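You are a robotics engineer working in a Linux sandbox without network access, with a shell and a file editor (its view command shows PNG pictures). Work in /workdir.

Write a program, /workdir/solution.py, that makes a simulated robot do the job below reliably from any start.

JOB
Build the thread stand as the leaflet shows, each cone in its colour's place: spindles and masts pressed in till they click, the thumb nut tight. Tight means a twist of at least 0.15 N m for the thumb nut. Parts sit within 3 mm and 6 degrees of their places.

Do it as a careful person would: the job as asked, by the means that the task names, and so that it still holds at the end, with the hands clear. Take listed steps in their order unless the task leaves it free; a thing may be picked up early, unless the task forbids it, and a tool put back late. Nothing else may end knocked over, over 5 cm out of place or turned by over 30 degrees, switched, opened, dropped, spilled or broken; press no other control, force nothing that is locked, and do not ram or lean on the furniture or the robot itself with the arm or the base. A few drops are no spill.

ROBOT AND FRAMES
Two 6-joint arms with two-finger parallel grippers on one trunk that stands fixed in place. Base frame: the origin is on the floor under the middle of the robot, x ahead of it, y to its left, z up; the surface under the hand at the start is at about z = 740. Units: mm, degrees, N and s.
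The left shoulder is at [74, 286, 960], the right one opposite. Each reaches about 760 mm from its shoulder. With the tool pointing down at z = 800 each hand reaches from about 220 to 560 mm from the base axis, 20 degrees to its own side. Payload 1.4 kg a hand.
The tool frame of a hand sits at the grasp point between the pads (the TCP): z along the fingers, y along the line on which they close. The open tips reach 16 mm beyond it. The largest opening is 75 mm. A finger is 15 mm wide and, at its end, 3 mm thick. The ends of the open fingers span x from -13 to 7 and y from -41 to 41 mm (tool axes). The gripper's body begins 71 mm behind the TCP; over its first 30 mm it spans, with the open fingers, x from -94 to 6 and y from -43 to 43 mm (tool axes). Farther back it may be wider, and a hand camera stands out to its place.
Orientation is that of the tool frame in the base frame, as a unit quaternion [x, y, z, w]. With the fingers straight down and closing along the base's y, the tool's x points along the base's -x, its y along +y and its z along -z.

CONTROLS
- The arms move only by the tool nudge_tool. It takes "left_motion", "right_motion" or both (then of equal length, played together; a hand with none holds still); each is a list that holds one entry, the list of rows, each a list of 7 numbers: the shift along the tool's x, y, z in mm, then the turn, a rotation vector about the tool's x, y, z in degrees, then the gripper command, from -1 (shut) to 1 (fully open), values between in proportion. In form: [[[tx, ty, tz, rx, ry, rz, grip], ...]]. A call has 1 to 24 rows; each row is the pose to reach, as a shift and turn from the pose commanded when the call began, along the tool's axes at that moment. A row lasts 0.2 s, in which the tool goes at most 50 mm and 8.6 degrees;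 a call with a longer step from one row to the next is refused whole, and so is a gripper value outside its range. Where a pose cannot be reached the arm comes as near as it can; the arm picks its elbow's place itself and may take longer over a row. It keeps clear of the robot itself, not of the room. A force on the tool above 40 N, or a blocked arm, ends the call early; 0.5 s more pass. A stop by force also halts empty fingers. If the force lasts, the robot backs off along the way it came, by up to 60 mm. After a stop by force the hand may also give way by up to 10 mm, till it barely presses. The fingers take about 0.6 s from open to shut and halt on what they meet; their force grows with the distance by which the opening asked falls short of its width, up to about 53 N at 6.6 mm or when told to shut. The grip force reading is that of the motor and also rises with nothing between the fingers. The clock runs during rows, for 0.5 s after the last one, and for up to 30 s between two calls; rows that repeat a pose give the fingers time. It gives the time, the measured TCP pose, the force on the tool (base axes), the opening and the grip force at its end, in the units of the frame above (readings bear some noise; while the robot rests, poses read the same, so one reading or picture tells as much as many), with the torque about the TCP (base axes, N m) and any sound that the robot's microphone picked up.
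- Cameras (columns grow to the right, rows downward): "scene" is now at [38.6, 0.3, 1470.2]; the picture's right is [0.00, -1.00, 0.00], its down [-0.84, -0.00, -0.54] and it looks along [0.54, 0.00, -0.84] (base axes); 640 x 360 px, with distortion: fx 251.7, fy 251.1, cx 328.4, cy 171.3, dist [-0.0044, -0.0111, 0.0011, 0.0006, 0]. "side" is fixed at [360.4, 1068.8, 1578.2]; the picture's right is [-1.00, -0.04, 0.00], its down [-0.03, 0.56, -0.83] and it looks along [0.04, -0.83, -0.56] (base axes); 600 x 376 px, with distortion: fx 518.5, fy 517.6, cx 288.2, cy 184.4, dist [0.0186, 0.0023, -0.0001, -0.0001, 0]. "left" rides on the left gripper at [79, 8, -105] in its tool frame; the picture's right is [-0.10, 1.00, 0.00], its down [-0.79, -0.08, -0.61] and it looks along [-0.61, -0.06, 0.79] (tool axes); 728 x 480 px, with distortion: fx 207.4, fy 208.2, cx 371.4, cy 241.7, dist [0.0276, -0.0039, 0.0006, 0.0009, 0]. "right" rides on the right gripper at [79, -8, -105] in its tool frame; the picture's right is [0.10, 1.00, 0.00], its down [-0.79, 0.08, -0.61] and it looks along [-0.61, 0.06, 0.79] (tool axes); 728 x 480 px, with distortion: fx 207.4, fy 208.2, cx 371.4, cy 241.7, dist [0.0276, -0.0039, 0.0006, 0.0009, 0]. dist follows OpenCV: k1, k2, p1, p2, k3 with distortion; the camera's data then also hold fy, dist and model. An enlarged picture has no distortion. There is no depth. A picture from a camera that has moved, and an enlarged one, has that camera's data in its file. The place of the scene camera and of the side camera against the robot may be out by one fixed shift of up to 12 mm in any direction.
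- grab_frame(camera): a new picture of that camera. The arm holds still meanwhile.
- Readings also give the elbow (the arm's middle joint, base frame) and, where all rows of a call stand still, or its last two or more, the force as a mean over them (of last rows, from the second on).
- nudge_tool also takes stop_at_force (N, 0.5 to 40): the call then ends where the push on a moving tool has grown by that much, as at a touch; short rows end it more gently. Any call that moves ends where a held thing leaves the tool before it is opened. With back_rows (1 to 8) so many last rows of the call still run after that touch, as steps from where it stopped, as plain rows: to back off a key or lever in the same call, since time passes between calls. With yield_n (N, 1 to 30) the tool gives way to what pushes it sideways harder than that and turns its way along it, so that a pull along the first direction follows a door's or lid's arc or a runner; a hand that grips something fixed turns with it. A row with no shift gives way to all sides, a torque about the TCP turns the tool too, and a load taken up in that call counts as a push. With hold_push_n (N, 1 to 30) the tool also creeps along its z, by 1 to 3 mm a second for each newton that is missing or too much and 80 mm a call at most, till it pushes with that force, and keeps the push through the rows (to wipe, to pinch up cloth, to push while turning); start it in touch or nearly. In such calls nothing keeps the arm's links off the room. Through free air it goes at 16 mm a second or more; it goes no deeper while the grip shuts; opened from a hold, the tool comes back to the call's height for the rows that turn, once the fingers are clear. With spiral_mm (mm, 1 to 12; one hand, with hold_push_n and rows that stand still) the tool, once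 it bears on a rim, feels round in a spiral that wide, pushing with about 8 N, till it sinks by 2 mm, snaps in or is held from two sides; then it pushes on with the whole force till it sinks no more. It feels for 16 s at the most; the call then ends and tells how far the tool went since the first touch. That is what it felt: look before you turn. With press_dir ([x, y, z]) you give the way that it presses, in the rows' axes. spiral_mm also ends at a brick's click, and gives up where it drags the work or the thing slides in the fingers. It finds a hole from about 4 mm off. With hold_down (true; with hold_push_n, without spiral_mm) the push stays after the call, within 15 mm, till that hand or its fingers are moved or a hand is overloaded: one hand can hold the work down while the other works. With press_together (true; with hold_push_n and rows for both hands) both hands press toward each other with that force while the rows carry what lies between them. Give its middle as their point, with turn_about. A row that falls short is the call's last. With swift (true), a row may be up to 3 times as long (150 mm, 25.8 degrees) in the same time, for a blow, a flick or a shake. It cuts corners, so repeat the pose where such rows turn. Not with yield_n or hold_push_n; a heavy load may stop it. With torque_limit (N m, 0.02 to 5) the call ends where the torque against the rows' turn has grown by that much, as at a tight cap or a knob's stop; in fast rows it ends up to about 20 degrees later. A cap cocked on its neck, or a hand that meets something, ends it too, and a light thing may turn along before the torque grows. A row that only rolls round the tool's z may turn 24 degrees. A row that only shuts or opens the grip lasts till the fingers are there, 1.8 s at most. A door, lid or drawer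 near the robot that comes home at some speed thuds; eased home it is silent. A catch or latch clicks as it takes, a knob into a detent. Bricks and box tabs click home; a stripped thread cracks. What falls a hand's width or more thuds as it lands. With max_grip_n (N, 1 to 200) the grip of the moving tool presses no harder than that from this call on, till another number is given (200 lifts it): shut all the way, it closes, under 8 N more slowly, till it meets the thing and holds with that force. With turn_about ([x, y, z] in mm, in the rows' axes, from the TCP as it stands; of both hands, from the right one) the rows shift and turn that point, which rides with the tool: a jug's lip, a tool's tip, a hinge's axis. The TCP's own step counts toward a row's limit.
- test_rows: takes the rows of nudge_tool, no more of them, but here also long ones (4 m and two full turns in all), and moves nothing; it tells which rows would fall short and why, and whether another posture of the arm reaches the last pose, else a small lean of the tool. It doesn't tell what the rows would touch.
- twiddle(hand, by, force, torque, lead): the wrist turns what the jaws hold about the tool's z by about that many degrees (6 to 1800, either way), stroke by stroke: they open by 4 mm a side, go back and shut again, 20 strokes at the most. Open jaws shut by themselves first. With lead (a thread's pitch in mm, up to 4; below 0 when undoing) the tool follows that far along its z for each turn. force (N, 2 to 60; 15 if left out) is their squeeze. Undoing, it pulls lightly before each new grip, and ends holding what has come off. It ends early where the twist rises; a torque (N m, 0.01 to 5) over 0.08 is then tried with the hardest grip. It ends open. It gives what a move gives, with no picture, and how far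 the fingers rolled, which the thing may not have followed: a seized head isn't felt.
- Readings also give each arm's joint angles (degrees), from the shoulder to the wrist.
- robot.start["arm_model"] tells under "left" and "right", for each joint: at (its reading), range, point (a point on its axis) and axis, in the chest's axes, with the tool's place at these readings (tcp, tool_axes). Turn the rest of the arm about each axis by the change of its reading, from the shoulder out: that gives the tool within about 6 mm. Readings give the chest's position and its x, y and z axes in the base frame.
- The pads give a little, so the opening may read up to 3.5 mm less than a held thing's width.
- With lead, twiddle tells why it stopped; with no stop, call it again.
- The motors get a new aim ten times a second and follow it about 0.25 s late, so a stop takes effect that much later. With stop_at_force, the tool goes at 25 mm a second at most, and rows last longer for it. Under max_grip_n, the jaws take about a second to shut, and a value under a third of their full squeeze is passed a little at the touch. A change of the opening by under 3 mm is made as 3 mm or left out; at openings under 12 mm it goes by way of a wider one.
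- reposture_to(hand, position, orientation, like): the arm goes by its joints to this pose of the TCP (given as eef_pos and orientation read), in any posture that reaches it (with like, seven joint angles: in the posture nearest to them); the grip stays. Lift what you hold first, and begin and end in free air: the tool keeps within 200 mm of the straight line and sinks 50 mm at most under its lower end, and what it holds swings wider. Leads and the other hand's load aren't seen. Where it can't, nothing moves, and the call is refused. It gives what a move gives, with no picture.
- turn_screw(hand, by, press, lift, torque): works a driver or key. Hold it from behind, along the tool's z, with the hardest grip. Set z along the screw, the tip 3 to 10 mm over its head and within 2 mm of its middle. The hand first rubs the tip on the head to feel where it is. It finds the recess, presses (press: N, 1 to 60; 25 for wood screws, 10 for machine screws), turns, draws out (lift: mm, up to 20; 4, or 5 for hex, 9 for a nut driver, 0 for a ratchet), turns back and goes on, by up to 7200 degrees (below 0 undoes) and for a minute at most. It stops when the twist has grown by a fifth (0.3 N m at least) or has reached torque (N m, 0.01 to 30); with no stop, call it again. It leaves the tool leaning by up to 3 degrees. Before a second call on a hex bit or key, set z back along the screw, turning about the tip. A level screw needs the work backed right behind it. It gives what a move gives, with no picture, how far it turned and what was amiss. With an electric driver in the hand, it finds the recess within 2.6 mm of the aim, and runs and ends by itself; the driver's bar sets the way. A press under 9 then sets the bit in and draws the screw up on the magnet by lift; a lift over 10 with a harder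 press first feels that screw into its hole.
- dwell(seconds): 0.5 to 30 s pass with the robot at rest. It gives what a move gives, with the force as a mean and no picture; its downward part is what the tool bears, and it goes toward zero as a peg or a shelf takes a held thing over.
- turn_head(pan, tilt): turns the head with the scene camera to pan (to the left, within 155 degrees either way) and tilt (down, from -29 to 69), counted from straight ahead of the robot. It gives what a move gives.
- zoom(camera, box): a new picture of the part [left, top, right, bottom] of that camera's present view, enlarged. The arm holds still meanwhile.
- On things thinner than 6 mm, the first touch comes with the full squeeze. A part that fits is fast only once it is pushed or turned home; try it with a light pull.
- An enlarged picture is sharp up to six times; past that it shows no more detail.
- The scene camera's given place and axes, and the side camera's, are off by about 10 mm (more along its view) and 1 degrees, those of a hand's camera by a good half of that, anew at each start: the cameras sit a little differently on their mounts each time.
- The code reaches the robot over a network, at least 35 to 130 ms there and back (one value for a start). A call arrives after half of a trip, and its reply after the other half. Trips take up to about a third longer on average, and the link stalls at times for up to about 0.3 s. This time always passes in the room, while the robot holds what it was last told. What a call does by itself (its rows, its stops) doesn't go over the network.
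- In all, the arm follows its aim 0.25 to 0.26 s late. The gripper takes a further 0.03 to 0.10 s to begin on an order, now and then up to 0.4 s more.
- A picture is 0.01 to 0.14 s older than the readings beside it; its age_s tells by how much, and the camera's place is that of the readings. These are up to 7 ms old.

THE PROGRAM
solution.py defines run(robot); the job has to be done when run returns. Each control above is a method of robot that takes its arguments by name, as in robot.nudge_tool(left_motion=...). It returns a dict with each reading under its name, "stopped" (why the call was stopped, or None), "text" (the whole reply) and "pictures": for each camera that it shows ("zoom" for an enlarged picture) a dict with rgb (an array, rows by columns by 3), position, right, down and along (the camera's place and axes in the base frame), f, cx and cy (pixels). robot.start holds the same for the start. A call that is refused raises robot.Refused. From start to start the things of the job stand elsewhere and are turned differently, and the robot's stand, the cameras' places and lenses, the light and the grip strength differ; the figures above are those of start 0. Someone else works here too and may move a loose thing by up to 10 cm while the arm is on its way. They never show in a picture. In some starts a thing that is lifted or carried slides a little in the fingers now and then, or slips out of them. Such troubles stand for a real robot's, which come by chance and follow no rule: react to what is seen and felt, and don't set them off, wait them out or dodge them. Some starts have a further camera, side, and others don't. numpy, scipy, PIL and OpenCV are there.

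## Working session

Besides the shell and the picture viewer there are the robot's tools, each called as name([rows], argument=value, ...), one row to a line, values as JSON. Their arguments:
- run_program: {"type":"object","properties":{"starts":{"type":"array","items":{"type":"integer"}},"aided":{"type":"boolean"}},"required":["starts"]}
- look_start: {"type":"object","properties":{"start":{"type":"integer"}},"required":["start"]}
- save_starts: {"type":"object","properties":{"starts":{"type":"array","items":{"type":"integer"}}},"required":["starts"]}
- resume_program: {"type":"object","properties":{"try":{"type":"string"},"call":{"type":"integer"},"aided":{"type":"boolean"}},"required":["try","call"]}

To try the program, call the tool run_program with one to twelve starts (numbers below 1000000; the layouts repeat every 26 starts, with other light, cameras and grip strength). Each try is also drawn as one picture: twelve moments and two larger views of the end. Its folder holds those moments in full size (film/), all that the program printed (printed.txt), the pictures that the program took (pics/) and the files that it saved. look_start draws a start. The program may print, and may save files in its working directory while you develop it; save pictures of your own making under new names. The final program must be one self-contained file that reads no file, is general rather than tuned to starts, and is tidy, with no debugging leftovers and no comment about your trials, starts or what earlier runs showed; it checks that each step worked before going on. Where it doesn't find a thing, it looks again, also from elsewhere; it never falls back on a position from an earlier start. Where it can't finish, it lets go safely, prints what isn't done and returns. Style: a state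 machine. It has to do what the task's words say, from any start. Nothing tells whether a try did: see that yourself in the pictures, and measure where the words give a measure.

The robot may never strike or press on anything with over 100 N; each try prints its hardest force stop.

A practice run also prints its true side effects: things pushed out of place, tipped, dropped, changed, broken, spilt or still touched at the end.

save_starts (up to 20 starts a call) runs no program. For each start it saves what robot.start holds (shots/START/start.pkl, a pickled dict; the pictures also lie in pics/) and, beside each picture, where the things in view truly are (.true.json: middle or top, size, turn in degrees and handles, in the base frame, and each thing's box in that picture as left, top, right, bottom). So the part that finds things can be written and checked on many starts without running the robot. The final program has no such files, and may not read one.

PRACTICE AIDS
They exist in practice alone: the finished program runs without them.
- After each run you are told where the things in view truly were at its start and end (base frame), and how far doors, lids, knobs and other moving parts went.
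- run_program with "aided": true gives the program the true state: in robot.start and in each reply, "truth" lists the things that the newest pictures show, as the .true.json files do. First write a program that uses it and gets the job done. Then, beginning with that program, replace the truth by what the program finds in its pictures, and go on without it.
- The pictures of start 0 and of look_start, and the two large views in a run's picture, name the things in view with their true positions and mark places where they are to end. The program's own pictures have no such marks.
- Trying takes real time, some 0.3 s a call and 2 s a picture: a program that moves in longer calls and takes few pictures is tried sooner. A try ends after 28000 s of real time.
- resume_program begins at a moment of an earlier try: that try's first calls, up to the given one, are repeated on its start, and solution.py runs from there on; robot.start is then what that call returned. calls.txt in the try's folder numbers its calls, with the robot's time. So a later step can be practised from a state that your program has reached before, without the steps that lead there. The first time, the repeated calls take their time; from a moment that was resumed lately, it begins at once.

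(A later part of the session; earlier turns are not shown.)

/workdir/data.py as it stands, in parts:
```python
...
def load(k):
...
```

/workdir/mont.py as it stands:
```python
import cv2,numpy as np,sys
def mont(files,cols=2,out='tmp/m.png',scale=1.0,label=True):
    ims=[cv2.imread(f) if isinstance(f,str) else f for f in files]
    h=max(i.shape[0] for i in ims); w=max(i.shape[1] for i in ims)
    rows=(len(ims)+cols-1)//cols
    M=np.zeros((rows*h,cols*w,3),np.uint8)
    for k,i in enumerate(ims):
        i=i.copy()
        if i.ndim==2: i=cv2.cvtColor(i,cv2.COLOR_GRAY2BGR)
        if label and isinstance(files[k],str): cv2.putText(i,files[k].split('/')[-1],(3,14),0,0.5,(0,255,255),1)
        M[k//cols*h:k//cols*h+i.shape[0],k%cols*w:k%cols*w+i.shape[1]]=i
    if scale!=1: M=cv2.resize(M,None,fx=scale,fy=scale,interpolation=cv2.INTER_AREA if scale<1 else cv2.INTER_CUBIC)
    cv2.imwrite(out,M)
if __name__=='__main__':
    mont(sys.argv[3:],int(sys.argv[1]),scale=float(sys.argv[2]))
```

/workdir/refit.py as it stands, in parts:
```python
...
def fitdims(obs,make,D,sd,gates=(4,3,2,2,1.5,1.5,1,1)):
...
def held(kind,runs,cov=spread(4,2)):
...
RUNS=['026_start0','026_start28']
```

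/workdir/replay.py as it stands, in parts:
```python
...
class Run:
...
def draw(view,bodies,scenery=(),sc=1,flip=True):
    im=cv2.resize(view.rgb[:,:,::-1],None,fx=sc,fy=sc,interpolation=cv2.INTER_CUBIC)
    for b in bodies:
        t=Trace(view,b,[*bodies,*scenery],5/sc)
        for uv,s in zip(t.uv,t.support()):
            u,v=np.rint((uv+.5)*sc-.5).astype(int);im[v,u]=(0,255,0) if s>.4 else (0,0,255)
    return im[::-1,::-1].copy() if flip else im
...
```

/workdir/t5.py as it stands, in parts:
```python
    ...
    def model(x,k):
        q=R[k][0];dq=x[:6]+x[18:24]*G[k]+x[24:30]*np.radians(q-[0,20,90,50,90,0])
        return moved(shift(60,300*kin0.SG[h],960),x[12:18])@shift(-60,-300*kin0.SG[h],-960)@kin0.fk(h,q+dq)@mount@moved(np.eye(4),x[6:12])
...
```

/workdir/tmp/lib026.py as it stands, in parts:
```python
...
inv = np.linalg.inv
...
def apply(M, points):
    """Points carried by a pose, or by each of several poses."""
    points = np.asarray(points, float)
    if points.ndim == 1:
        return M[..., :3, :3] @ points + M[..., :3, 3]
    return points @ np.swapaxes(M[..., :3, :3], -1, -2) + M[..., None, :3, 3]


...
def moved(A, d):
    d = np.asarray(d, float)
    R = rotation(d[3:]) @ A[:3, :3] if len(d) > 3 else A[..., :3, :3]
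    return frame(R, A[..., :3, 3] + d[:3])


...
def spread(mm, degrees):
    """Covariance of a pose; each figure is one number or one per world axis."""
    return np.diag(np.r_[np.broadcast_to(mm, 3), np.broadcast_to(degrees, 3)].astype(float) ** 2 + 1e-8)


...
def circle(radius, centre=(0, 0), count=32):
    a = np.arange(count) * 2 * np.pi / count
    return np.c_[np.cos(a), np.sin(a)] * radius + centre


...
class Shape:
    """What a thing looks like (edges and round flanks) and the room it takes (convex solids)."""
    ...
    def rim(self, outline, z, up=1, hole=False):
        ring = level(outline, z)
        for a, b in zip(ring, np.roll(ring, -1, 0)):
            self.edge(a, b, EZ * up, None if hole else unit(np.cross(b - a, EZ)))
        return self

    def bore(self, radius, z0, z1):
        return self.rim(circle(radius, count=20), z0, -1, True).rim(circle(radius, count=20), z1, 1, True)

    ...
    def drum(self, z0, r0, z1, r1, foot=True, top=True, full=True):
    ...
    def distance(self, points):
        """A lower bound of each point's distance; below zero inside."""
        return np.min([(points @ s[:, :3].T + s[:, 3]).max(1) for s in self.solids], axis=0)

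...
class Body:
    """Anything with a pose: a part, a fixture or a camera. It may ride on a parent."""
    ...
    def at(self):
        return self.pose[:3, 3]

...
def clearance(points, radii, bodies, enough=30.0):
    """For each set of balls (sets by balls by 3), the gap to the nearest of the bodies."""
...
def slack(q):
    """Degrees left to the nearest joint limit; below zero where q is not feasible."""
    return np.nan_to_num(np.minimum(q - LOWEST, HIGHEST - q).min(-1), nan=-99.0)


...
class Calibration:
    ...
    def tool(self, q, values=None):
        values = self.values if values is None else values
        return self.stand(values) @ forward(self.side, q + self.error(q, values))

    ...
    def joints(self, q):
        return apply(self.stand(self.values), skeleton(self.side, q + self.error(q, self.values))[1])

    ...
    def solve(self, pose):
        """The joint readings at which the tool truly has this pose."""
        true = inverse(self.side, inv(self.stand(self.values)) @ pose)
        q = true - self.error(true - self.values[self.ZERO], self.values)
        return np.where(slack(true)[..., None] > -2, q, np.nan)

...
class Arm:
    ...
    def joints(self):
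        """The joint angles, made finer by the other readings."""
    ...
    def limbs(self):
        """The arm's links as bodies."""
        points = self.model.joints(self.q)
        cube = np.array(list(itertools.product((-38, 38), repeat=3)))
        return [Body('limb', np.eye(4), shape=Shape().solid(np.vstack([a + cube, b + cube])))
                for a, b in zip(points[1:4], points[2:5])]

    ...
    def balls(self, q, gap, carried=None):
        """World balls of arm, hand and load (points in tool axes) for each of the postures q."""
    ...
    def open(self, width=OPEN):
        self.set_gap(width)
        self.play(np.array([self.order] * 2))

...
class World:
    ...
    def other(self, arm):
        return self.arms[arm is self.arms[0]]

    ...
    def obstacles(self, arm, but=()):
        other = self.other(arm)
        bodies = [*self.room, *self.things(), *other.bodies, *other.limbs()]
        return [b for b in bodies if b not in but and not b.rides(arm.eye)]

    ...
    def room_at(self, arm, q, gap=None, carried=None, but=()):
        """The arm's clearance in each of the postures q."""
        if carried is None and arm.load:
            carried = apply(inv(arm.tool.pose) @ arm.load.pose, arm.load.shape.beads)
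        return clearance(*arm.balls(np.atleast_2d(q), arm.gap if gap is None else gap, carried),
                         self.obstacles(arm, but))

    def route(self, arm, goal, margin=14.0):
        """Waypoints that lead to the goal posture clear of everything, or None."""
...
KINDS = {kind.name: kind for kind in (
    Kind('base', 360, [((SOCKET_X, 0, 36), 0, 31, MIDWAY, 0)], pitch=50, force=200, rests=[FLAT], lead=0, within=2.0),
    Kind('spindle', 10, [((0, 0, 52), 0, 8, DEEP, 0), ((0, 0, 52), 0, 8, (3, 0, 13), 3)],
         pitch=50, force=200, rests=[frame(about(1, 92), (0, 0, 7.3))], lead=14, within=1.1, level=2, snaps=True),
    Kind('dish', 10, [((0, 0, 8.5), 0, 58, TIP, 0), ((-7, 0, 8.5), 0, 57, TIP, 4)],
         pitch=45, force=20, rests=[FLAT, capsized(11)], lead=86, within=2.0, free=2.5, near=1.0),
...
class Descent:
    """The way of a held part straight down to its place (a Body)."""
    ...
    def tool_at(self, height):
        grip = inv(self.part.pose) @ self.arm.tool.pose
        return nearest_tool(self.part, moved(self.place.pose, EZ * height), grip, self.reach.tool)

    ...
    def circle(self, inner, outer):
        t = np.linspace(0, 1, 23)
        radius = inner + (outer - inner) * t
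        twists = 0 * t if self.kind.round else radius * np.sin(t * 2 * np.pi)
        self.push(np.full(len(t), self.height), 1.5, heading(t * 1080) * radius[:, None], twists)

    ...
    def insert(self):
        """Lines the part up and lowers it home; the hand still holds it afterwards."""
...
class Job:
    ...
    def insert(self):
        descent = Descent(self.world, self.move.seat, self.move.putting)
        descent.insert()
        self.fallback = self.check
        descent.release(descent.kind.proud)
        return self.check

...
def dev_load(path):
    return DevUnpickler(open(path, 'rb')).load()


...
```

```bash
cd /workdir; cat > tmp/d5.py <<'E'
import sys;sys.path.insert(0,'/workdir')
from refit import *
O=pickle.load(open('tmp/two.pkl','rb'))
def go(kind,make,D,fixed=(),sd=.7,skip=()):
    A=[(V,Body(kind,P),None,spread(3,3)) for k,V,P,c in O if k==kind and c not in skip];B=held(kind,RUNS)
    off=fitdims(A+B,make,D,{k:sd if k not in fixed else .02 for k in D},(6,5,4,3,3,2,2,1.5,1.5,1,1))
    print(np.array(off))
    return [draw(v,[o[1]],s) for o in A[-2:] for v,s in o[0]]
I=go('collar',lambda d:Shape().drum(d.z0, d.r, d.z1, d.r).bore(d.b, 0, 8),dict(z0=.3,r=11.,z1=7.7,b=3.7),skip=[806])[2:]
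I+=go('nut',lambda d:Shape().drum(0, d.r0, d.z0, d.r0, top=False).drum(d.z0, d.r, d.h, d.r,False,False).rim(circle(d.r1),d.z0,-1).rim(circle(d.r1),d.h).bore(d.b, 0, d.h),dict(r0=7.3,z0=3.,r=12.3,r1=11.6,h=14.,b=3.3))
mont(I,2,scale=1)
E
time python3 tmp/d5.py
```

```text
support 0.832 6 z0=0.31±0.05 r=10.89±0.06 z1=7.63±0.03 b=3.82±0.07
[[ 0.01  0.16  0.02  0.08 -0.13  0.09]
 [-0.36 -0.07  0.11 -0.24 -0.23 -0.14]
 [ 0.33  0.17 -0.02  0.07 -0.16  0.01]
 [-1.06  0.33  0.28  0.02 -0.02  0.02]
 [-0.82 -0.09  0.23  0.05 -0.06  0.08]
 [-1.   -0.1   0.29  0.01 -0.03 -0.  ]]
support 0.878 11 r0=7.38±0.07 z0=2.87±0.04 r=12.60±0.04 r1=11.70±0.07 h=13.97±0.04 b=3.24±0.08
[[ 0.19  0.55  0.07  0.88 -0.22  0.1 ]
 [ 0.51 -0.03  0.03 -0.01 -0.44  0.04]
 [ 0.03  0.56  0.06  0.21 -0.38 -0.13]
 [ 0.39  0.12 -0.01 -0.22 -0.5  -0.03]
 [ 0.15  0.36  0.04  0.15 -0.44  0.01]
 [ 2.22  1.41 -0.43  0.28 -0.9  -0.08]
 [ 2.17  1.5  -0.43  0.28 -0.95 -0.08]
 [ 4.77  2.14 -0.43  0.14 -0.75  0.02]
 [ 3.25  1.72 -0.21  0.14 -0.68  0.03]
 [ 5.51  2.33 -1.18 -1.08  1.95 -0.08]
 [-0.08  0.05  0.1   0.12 -0.53 -0.01]]
real	0m3.795s
user	0m3.720s
sys	0m0.224s
```

View /workdir/tmp/m.png

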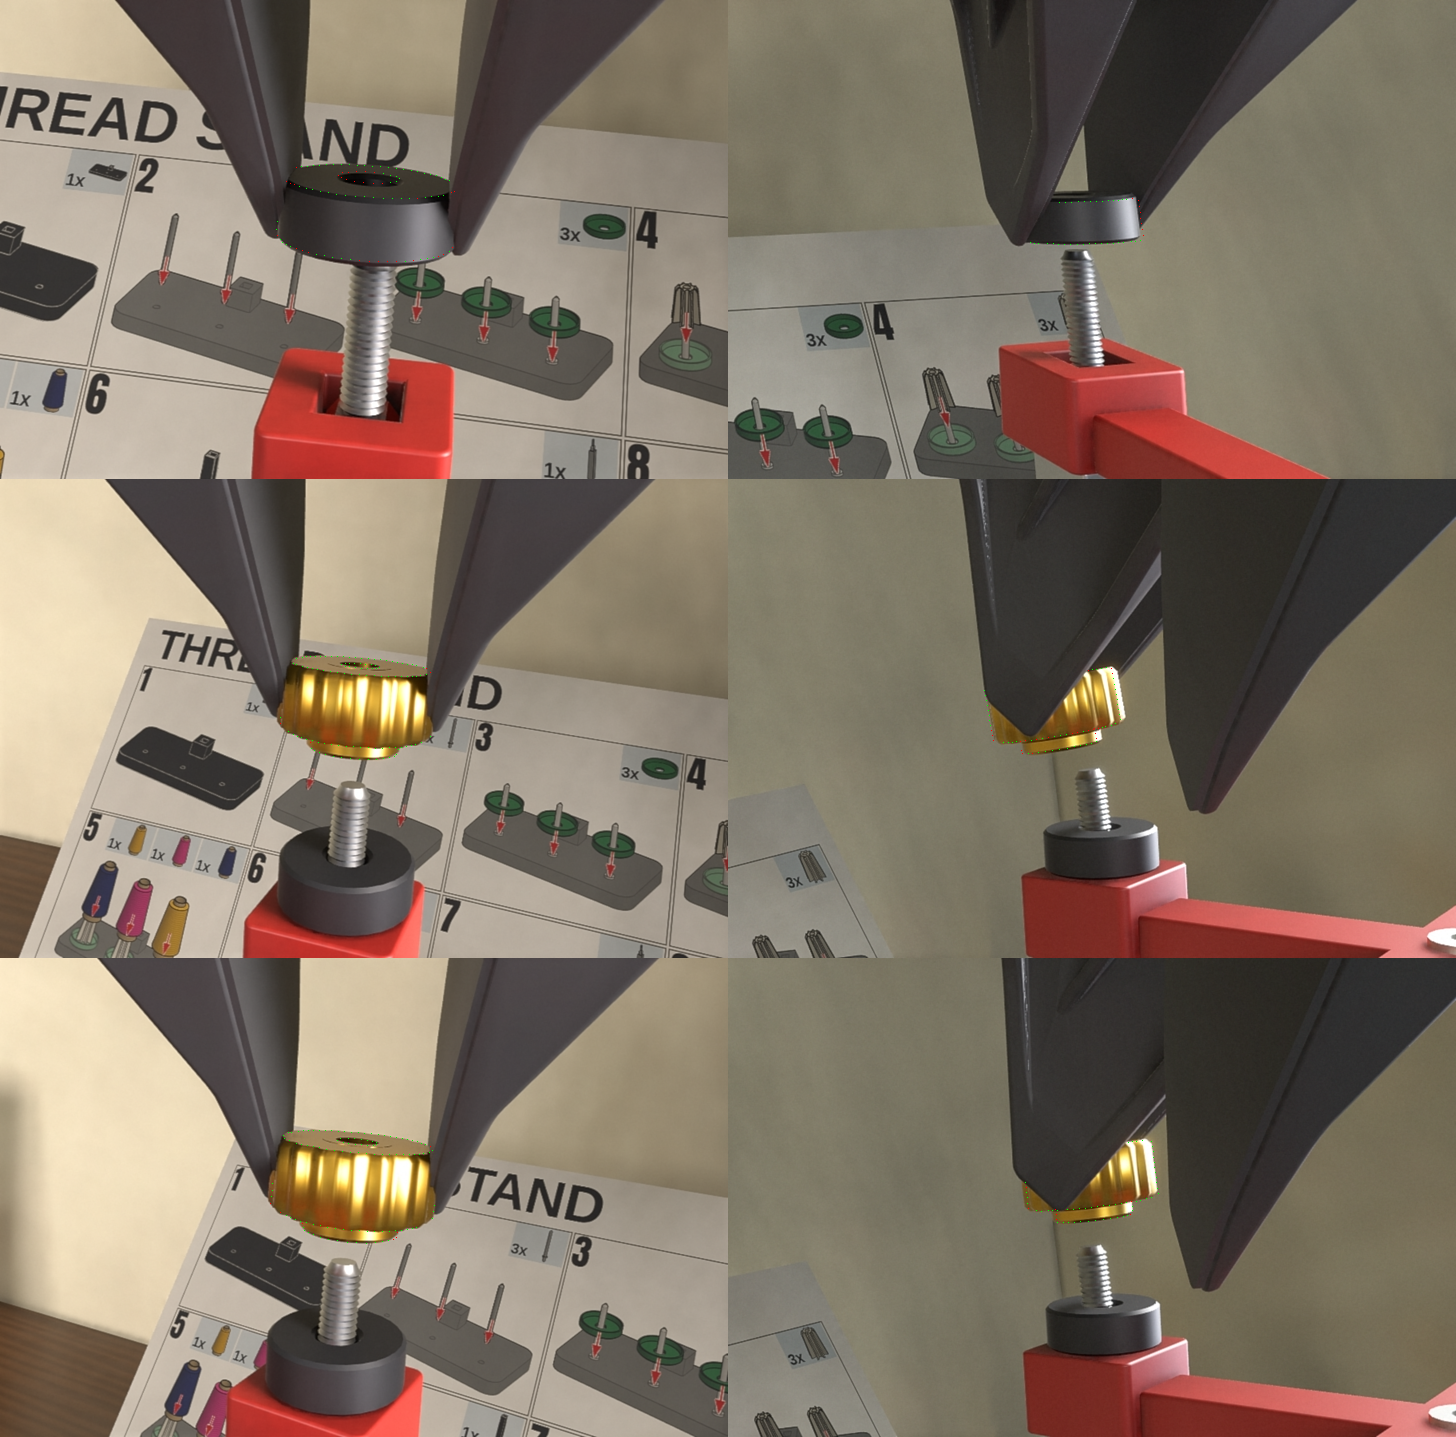

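```bash
cd /workdir; cat > tmp/e1.py <<'E'
import sys;sys.path.insert(0,'/workdir')
from replay import *
r=Run('026_start28')
for c,n,f in r.cks:
    if c in(556,559,562) and n=='recover':
        j=dev_load(f)[0];w=j.world;L,R=w.arms
        print(c,L.q,R.q,L.tool.at,R.tool.at)
        for b in [*L.bodies,*L.limbs()]:
            P,rad=R.balls(R.q[None],R.gap);d=b.shape.distance(apply(inv(b.pose),P[0]))-rad;print('  ',b.kind,d.min().round(1),d.argmin(),len(d),P[0][d.argmin()])
        print(L.model.joints(L.q),R.model.joints(R.q))
        break
print(r.log[555][1],r.log[555][2]['text'][-600:])
for p,calls in (('026_start0',(188,696,844,852)),('026_start28',(448,482,504))):
  r=Run(p)
  for c,n,f in r.cks:
    if c in calls and n=='recover':
        j=dev_load(f)[0];w=j.world;m=j.move;a=m.taking.arm
        if a.load:
            d=Descent(w,m.seat or Body(m.part.kind,m.target.pose),m.putting);goal=d.tool_at(KINDS[m.part.kind].lead+10 if m.seat else 20)
        else: goal=moved(m.taking.tool,m.taking.standoff)
        q=a.model.solve(goal)
        print(p,c,m.part.name,bool(a.load),a.q.round(),q.round(),slack(q).round(1),w.room_at(a,np.array([a.q,q])),'other',w.other(a).tool.at.round(),[w.route(a,q) is not None for _ in range(5)])
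        for qq in (a.q,q):
            print('    ',[(b.kind,x.round(1)) for b in w.obstacles(a) for x in [clearance(*a.balls(qq[None],a.gap,apply(inv(a.tool.pose)@a.load.pose,a.load.shape.beads) if a.load else None),[b])[0]] if x<20])
E
python3 tmp/e1.py; grep glance runs/026_start0/say.txt | head -20; grep glance runs/026_start28/say.txt | head
```

```text
556 [ 36.03  28.56  65.95  34.93 121.39  17.29] [ 48.2   40.68 103.    -7.68  87.21  -1.69] [ 535.52   46.31 1045.09] [391.54  89.32 794.46]
   lens 31.7 190 204 [331.27  14.69 952.99]
   palm 101.7 197 204 [ 199.49 -130.05 1127.09]
   finger 118.9 200 204 [ 276.55  -44.87 1028.55]
   thumb 118.9 200 204 [ 276.55  -44.87 1028.55]
   limb 169.5 203 204 [337.36  22.2  943.29]
   limb 110.6 199 204 [ 250.86  -73.26 1061.39]
   limb 112.6 199 204 [ 250.86  -73.26 1061.39]
[[  60.54  301.76  955.31]
 [  76.93  290.3   955.51]
 [ 177.22  216.45 1188.29]
 [ 381.1    73.27 1227.75]
 [ 426.35   42.43 1177.98]
 [ 426.35   42.43 1177.98]] [[  47.77 -305.05  960.68]
 [  61.02 -290.06  960.82]
 [ 173.8  -158.44 1159.94]
 [ 302.24  -16.48  995.7 ]
 [ 337.36   22.2   943.29]
 [ 337.36   22.2   943.29]]
{'right_motion': [[[-3.5378061872524995, 0.6419884623526855, -7.2905824704027395, -0.14134534638372412, -0.3913144432421426, 0.11843360217600528, 0.17333333333333334], [-3.203166157889541, 0.557515088057329, -18.337259827154014, -0.14656728476694908, -0.3974249942779967, 0.1127079054995832, 0.17333333333333334], [-2.8733695725169355, 0.4049891302400397, -29.673229955608974, -0.12933461186086304, -0.4035758296353886, 0.10658559739541461, 0.17333333333333334], [-1.78703563498118, 0.2595918232026406, -41.14362395525819, -0.10921364335442413, -0.2300295755188795, 0.10889030185427491, 0.17333333333333334], [-0.9652428898862127, 0.19957940805878138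, -46.92635879697889, -0.10108657747601049, -0.08080099759983717, 0.11309690248264512, 0.17333333333333334], [-0.9652428898862127, 0.19957940805878138, -46.92635879697889, -0.10108657747601049, -0.08080099759983717, 0.11309690248264512, 0.17333333333333334]]]} 95.1]
right_orientation: [-0.399, 0.837, 0.168, 0.335]
right_ft_force: [-1.4, -2.6, 0.3]
right_torque: [-0.02, 0.01, -0.02]
right_finger_gap: 44.0
right_grip_force: 0.0
right_joint angles: [48.2, 40.7, 0.0, 103.0, -7.7, 87.2, -1.7]
right_elbow: [188.1, -156.9, 1160.0]
right hand out of reach, approached as far as the arm can: row 5 (row 5: the arm would meet the other arm; short by 6.0 mm and 0.0 degrees)
right joints allow a turn about the tool's z of: [120.0, -120.0]
chest position: [-0.2, 0.1, 959.8]
chest axes: [[1.0, 0.0, 0.0], [0.0, 1.0, 0.0], [0.0, 0.0, 1.0]]
head pan, tilt: [0.1, 55.1]
026_start0 188 dish True [39. 67. 53. 14. 91.  1.] [ 27.  21. 111.   4.  98.   6.] 54.1 [14.73 15.01] other [ 267.  500. 1034.] [False, False, False, True, False]
     [('mat', np.float64(17.7)), ('base', np.float64(18.5)), ('spindle', np.float64(14.7))]
     [('spindle', np.float64(15.0))]
026_start0 696 silver mast False [ 28.  27.  93.  15. 112.  20.] [-17.  15. 159. -55.  76.  -8.] 6.1 [11.63 18.08] other [ 265.  502. 1034.] [True, False, True, True, True]
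     [('black mast', np.float64(11.6))]
     [('silver mast', np.float64(18.1))]
026_start0 844 nut False [ 29.  26.  64.  48. 113.  22.] [ 13.   6. 160. -28.  80. -11.] 5.5 [27.96 30.  ] other [ 265.  500. 1034.] [True, True, True, True, True]
     []
     []
026_start0 852 nut True [ 15.  14. 152. -29.  83. -10.] [22. 34. 50. 51. 92.  0.] 28.2 [21.79 14.3 ] other [ 265.  500. 1034.] [False, True, False, False, False]
     []
     [('silver mast', np.float64(14.3))]
026_start28 448 silver mast False [ 40.  49.  67.   7. 121.  20.] [ 15.  22. 147. -51. 102.   6.] 17.9 [ 8.75 18.06] other [ 265.  491. 1028.] [True, True, True, True, True]
     [('black mast', np.float64(8.7))]
     [('silver mast', np.float64(18.1))]
026_start28 482 guide True [ -7.  53.  83.   9.  63. -31.] [ 49.  76.  36.  27.  71. -19.] 14.2 [15.36 19.98] other [ 265.  491. 1028.] [False, False, False, False, False]
     [('mat', np.float64(15.4))]
     [('mat', np.float64(20.0))]
026_start28 504 guide True [  6.  72.  35.  74. 120.  88.] [ 42.  51.  76.  31.  69. -39.] 54.2 [18.41 17.42] other [ 265.  491. 1028.] [True, True, True, True, True]
     [('mat', np.float64(18.4))]
     [('mat', np.float64(20.0)), ('base', np.float64(17.4))]
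[72] glance con0.09/71 dis0.48/14
[119] glance con0.26/48
[164] glance con0.26/83 dis0.18/56
[203] glance bla0.04/7 sil0.05/11
[223] glance 
[243] glance 
[287] glance 
[313] glance 
[351] glance 
[405] glance 
[432] glance 
[452] glance hol0.17/119
[492] glance gui0.02/8
[518] glance con0.00/22
[546] glance con0.12/104
[588] glance 
[606] glance 
[622] glance 
[645] glance bla0.16/35
[695] glance 
[74] glance 
[101] glance 
[129] glance con0.18/65 dis0.43/107
[174] glance 
[196] glance 
[214] glance 
[234] glance 
[257] glance 
[281] glance 
[305] glance 
```

```bash
cd /workdir; awk '/^\[728\] MOVE/,/^\[779\]/' runs/026_start0/say.txt | grep -v STATE | cut -c1-170; awk '/^\[412\] MOVE/,/^\[475\]/' runs/026_start28/say.txt | grep -v STATE | cut -c1-170;  awk '/^\[517\] MOVE/,/^\[541\]/' runs/026_start28/say.txt | grep -v STATE | cut -c1-170
```

```text
[728] MOVE guide [ 590.49 -508.07  748.86] 1 r p46 az19 d0 $1.0 -> seat r p45 az2 d0 $2.1
[730] fit308 locate sup 0.84/306 lens[0.1 -0.6 -0.3 -0.0 -0.0 -0.1] base[1.7 -0.2 -0.0 0.0 0.0 0.7]
[730] fit309 guide sup 0.83/495 guide[-0.8 -0.9 -0.0 -0.1 0.1 -0.1]
[730] grip guide r p46 az19 d0 $1.0 shift [-0.83 -0.86  0.   -0.11  0.05 -0.12]
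[733] gap 23.3 miss [-0.59  0.23 -0.54  0.08 -0.07 -0.08]
[735] fit310 guide sup 0.86/572 guide[-1.2 -0.1 -0.0 0.3 0.2 -0.1]
[735] in hand True [ 0.62  0.04 -0.54 -0.19 -0.32  0.03] 23.3
[740] fit311 locate sup 0.75/494 lens[0.0 0.9 0.1 -0.0 -0.0 0.3] lens[0.2 -0.1 0.2 0.0 -0.0 -0.1] base[-1.9 -1.5 -0.0 0.0 -0.0 1.2]
[740] fit312 guide sup 0.82/894 guide[0.5 0.8 -0.1 -0.3 -0.2 -0.4]
[741] aligned [ 0.08  0.09 -4.68  0.53 -0.21  1.54] [ 0.25  0.38 40.11  0.17 -0.16 -0.06]
[742] glided [ 0.56  0.32 35.23  0.19 -0.34 -0.09]
[743] push 0.9 32.2 0.0 [-1.31 -0.28 29.93 -0.35  0.62  0.22] [ 0.6  0.7 -0.1]
[744] push 0.9 24.6 0.0 [-0.83 -0.78 19.74 -0.23  0.61  0.23] [2.3 1.2 0.2]
[745] push 0.9 4.2 0.0 [ 1.55 -0.73 11.45  0.01 -0.96 -0.32] [1.5 1.3 3.4]
[746] push 0.9 3.0 0.0 [ 1.52 -0.61 11.45  0.2  -1.17 -0.26] [2.3 1.2 3.4]
[747] push 1.5 11.5 2.0 [ 2.08 -2.17  3.16 -0.26  0.75 -0.78] [-1.8 -0.1 -1.6]
[748] push 0.9 2.7 0.0 [ 1.02 -0.5   3.03  0.25 -0.2  -0.65] [1.4 1.4 0.7]
[752] fit313 locate sup 0.81/181 lens[-0.1 0.0 -0.1 0.0 0.1 -0.0] base[-0.1 -0.1 -0.0 -0.0 0.0 -0.3]
[752] fit314 guide sup 0.80/492 guide[1.1 -1.0 2.5 -0.1 -5.0 -5.3]
[752] SEATED guide True [ 1.24 -0.64  3.47] 5.0 1252.5
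[752] TROUBLE Setback('the guide does not sit in its place')
[754] glance 
[754] MOVE guide [ 580.63 -104.27  997.49] 5 r p40 az-1 d0 $1.7 -> seat r p45 az4 d0 $1.7
[756] fit315 locate sup 0.78/167 lens[0.1 0.1 0.2 0.1 -0.0 -0.0] base[0.4 0.8 -0.0 -0.0 0.0 0.3]
[756] fit316 guide sup 0.82/480 guide[0.3 0.8 -0.3 0.0 0.1 -0.0]
[756] grip guide r p40 az-1 d0 $1.7 shift [ 0.35  0.8  -0.19  0.03  0.11 -0.03]
[758] gap 15.0 miss [ 0.96 -1.33 -0.15 -0.44 -0.1  -0.29]
[760] fit317 guide sup 0.77/376 guide[0.6 -0.4 -0.8 -0.6 0.8 -1.0]
[760] in hand True [ 0.15 -0.43  0.15  0.11 -0.87  0.69] 15.0
[762] fit318 locate sup 0.87/183 lens[-0.4 0.3 0.0 0.1 0.1 0.2] base[0.0 -1.1 -0.0 -0.0 0.0 -0.6]
[762] fit319 guide sup 0.78/376 guide[0.3 -0.6 0.0 0.0 -0.1 -0.0]
[767] aligned [ 2.11 -0.78 -3.47  0.33 -0.86 -0.7 ] [ 1.08  0.42 39.3   0.11 -0.05  0.05]
[768] glided [-0.02  0.25 38.05  0.21 -0.19  0.09]
[769] push 0.9 35.0 0.0 [-2.47  0.58 29.43 -0.5   0.78  0.39] [-3.3 -2.  -3. ]
[770] push 0.9 20.8 0.0 [-1.59 -0.8  17.03 -0.28  0.87  0.01] [1.4 1.1 1.1]
[771] push 0.9 3.0 0.0 [ 1.37 -0.41 11.43  0.24 -0.82 -0.2 ] [0.2 1.3 2.7]
[772] push 0.9 3.0 0.0 [ 1.09 -0.11 11.23  0.33 -0.89 -0.04] [-0.3  0.2  3.3]
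[773] push 1.5 11.2 2.0 [ 1.3  -1.2   3.75 -0.22  0.89 -0.42] [-2.2 -0.8 -2.5]
[774] push 0.9 3.0 0.0 [ 0.28  0.08  1.9  -0.07  0.45 -0.18] [2.2 0.8 1.8]
[778] fit320 locate sup 0.88/225 lens[0.1 0.0 0.2 0.1 -0.0 -0.1] base[-0.3 1.2 -0.0 -0.0 -0.0 0.3]
[778] fit321 guide sup 0.79/496 guide[0.5 1.0 1.8 -0.5 -4.5 -4.4]
[778] SEATED guide True [ 0.8  -0.64  2.83] 4.5 1290.6
[779] glance 
[412] MOVE black mast [ 496.83 -152.16  752.  ] 0 r p27 az-1 d0 $1.2 -> seat r p27 az1 d0 $1.4
[414] fit143 locate sup 0.77/662 lens[0.3 -0.2 0.3 0.0 -0.1 -0.2] base[-0.2 0.1 -0.0 -0.0 -0.0 -0.0]
[414] fit144 black mast sup 0.93/147 black mast[-1.7 -0.4 -0.1 -0.5 3.6 -1.6]
[414] grip black mast r p27 az-1 d0 $1.2 shift [ 5.65  0.45 -0.14 -0.42  3.6  -1.61]
[416] gap 17.6 miss [ 1.43 -0.55  0.06  0.06 -0.03 -0.1 ]
[418] fit145 black mast sup 0.85/172 black mast[0.9 -0.9 0.4 -0.7 -0.9 -4.0]
[418] in hand True [ 2.14  0.01 -0.48  0.71  0.85  3.95] 17.5
[420] fit146 locate sup 0.67/437 lens[-0.1 0.5 0.2 0.1 -0.1 -0.0] base[0.4 -0.1 0.0 -0.0 0.0 0.1]
[420] fit147 black mast sup 0.93/89 black mast[0.1 0.3 -0.3 0.4 -1.0 0.4]
[425] aligned [ 5.1   3.52  1.93  0.47 -0.2  -0.74] [-2.32  0.38 23.13 -0.31  0.17  0.19]
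[426] fit148 locate sup 0.74/393 lens[-0.1 0.0 -0.2 -0.0 0.0 -0.0] base[0.1 -0.0 0.0 0.0 0.0 0.1]
[426] fit149 black mast sup 0.91/79 black mast[0.4 0.3 0.0 0.1 -0.2 0.1]
[431] aligned [ 2.28 -0.82  2.06  0.21  0.07 -0.13] [ 0.57 -0.29 26.51 -0.16 -0.12  0.1 ]
[432] glided [ 0.11 -0.51 20.4  -0.   -0.15 -0.19]
[433] push 0.9 17.4 0.0 [-0.97 -2.22 17.92 -0.38  0.12 -0.12] [0.7 0.5 3. ]
[434] push 0.9 14.9 0.0 [-0.94 -1.96 18.15 -0.31  0.1  -0.16] [-1.9 -1.3  2.3]
[435] push 1.5 18.2 2.0 [-0.1  -2.67 15.37 -0.23  0.08 -1.31] [-2.7 -0.8  1.1]
[436] push 0.9 10.3 0.0 [ 1.08 -2.38 15.23 -0.21 -0.45 -0.85] [0.7 2.5 3.4]
[437] push 1.5 15.2 2.0 [ 0.79 -2.43  5.65 -0.03  0.59 -0.64] [-3.6 -1.8 -0.2]
[438] push 0.9 5.0 0.0 [ 0.22 -0.31  5.87  0.17 -0.01 -0.36] [1.8 1.2 0.6]
[439] push 1.5 5.9 2.0 [ 1.12 -1.96  0.45 -0.21  0.24 -0.31] [-2.7 -0.9 -0.4]
[440] press 8 [-1.4 -0.7  6.8] [-1.   -1.72 -2.35 -0.54  0.75  0.  ]
[441] press 13 [-4.2 -4.  11.1] [-1.58 -3.56 -5.06 -0.75  0.65 -0.25]
[442] TEXT nudge_tool heard: snap
[442] press 18 [-4.8 -3.8 16.1] [-3.22 -3.75 -8.26 -1.02  1.1  -0.11]
[447] fit150 locate sup 0.89/564 lens[-0.0 0.1 0.3 0.0 -0.0 -0.0] base[-0.2 0.4 -0.0 0.0 0.0 -0.1]
[447] fit151 black mast sup 0.96/52 black mast[0.3 -0.2 0.1 -0.5 1.4 -0.0]
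[447] SEATED black mast True [ 0.45 -0.44  0.11] 1.5 771.4
[448] glance gui0.56/142
[448] MOVE silver mast [ 498.18 -227.68  752.  ] 0 r p27 az1 d0 $1.1 -> seat r p27 az1 d0 $1.5
[448] TROUBLE Setback('no free way for the right arm')
[450] glance gui0.57/142
[450] MOVE silver mast [ 498.18 -227.68  752.  ] 0 r p27 az1 d0 $1.1 -> seat r p27 az1 d0 $1.5
[452] fit152 locate sup 0.85/628 lens[-0.1 -0.1 0.6 0.1 -0.2 0.1] base[2.2 1.2 -0.0 0.0 0.0 0.1]
[452] fit153 silver mast sup 0.92/130 silver mast[0.1 0.1 0.2 -0.2 0.3 -0.5]
[452] grip silver mast r p27 az1 d0 $1.1 shift [ 0.36  0.37  0.19 -0.21  0.28 -0.49]
[454] gap 15.4 miss [-0.13 -0.23  0.33  0.23 -0.07 -0.14]
[456] fit154 silver mast sup 0.89/117 silver mast[-1.5 -0.0 -0.1 -0.1 1.1 -0.8]
[456] in hand True [ 0.28 -0.04  0.44  0.27 -1.17  0.64] 15.4
[458] fit155 locate sup 0.82/59 lens[0.2 0.3 0.7 0.1 -0.1 0.0] base[-0.2 -1.2 -0.0 0.0 0.0 0.2]
[458] fit156 silver mast sup 0.86/117 silver mast[0.2 -0.0 0.1 0.1 -0.1 -1.1]
[462] aligned [ 1.82  0.05 -1.19  0.86 -0.91  1.11] [ 0.24  0.36 24.49  0.16  0.01  0.02]
[463] glided [ 0.72  0.35 22.73  0.11 -0.22 -0.05]
[464] push 0.9 19.7 0.0 [ 0.06  0.73 22.63  0.07 -0.15 -0.01] [0.3 0.7 0.6]
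[465] push 1.5 22.6 2.0 [-1.99 -2.66  9.27 -0.91  1.6   0.07] [-1.5 -1.1 -1.9]
[466] push 0.9 5.0 0.0 [-2.   -2.    2.02 -0.93  0.56 -0.15] [1.6 3.1 1.6]
[467] press 8 [-1.1 -1.   6.9] [-3.3  -1.49 -0.96 -1.06  1.15  0.1 ]
[468] press 13 [-1.6 -0.3 12.4] [-3.82 -2.32 -3.64 -1.21  1.05  0.33]
[469] TEXT nudge_tool heard: snap
[469] press 18 [-2.5 -1.1 17.4] [-5.13 -2.86 -6.91 -1.41  1.74 -0.07]
[474] fit157 locate sup 0.99/82 lens[-0.2 -0.1 -0.6 -0.1 0.1 0.0] base[0.4 -0.1 0.0 -0.0 -0.0 0.5]
[474] fit158 silver mast sup 0.78/124 silver mast[0.7 0.7 -0.1 -0.1 2.1 -0.4]
[474] SEATED silver mast True [ 0.3   0.26 -0.11] 2.1 824.1
[475] glance 
[517] MOVE guide [470.35  38.97 748.82] 0 l p38 az-4 d0 $2.1 -> seat l p38 az0 d0 $2.1
[520] fit176 locate sup 0.77/592 lens[0.9 -0.8 0.6 -0.1 -0.1 0.0] base[0.5 0.6 0.0 0.0 0.0 0.0]
[520] fit177 guide sup 0.89/400 guide[3.6 -1.3 0.2 -0.1 -0.7 -0.1]
[520] grip guide l p38 az-4 d0 $2.1 shift [ 3.44 -1.19 -0.28 -0.15 -0.69 -0.11]
[522] gap 15.0 miss [ 1.12  0.45  0.88 -0.07 -0.37  0.12]
[524] fit178 guide sup 0.88/230 guide[0.7 -0.5 -0.2 0.0 0.6 0.4]
[524] in hand True [ 0.24  0.69  0.69 -0.09 -0.96 -0.33] 15.0
[527] fit179 locate sup 0.70/134 lens[-0.3 -2.5 -0.1 -0.4 -0.0 -0.3] base[0.2 0.8 0.0 -0.0 0.0 0.1]
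[527] fit180 guide sup 0.91/238 guide[-1.5 2.6 0.1 -0.1 0.1 -0.8]
[532] aligned [ 2.79 -0.81 -2.56  0.04 -1.1   1.38] [-0.52 -0.35 37.67  0.23  0.2  -0.27]
[533] glided [-0.84  0.84 37.47 -0.14 -0.36  0.12]
[534] push 0.9 34.5 0.0 [-1.    2.18 29.75  0.21  0.67  0.36] [ 4.9 -3.4  1.7]
[535] push 0.9 22.0 0.0 [-2.85  0.5  15.39  0.8   1.19 -0.19] [ 2.3 -1.6  1. ]
[536] push 0.9 3.0 0.0 [-1.42 -0.37  0.27  0.39  0.37 -0.04] [ 6.9 -4.7  1.9]
[540] fit181 locate sup 0.77/128 lens[0.1 0.6 0.0 0.1 -0.0 0.1] base[0.1 -0.3 0.0 0.0 0.0 -0.0]
[540] fit182 guide sup 0.83/473 guide[-0.4 -0.5 -0.4 0.3 -3.6 1.8]
[540] SEATED guide True [-0.47 -0.19  0.56] 3.6 942.5
[541] glance 
```

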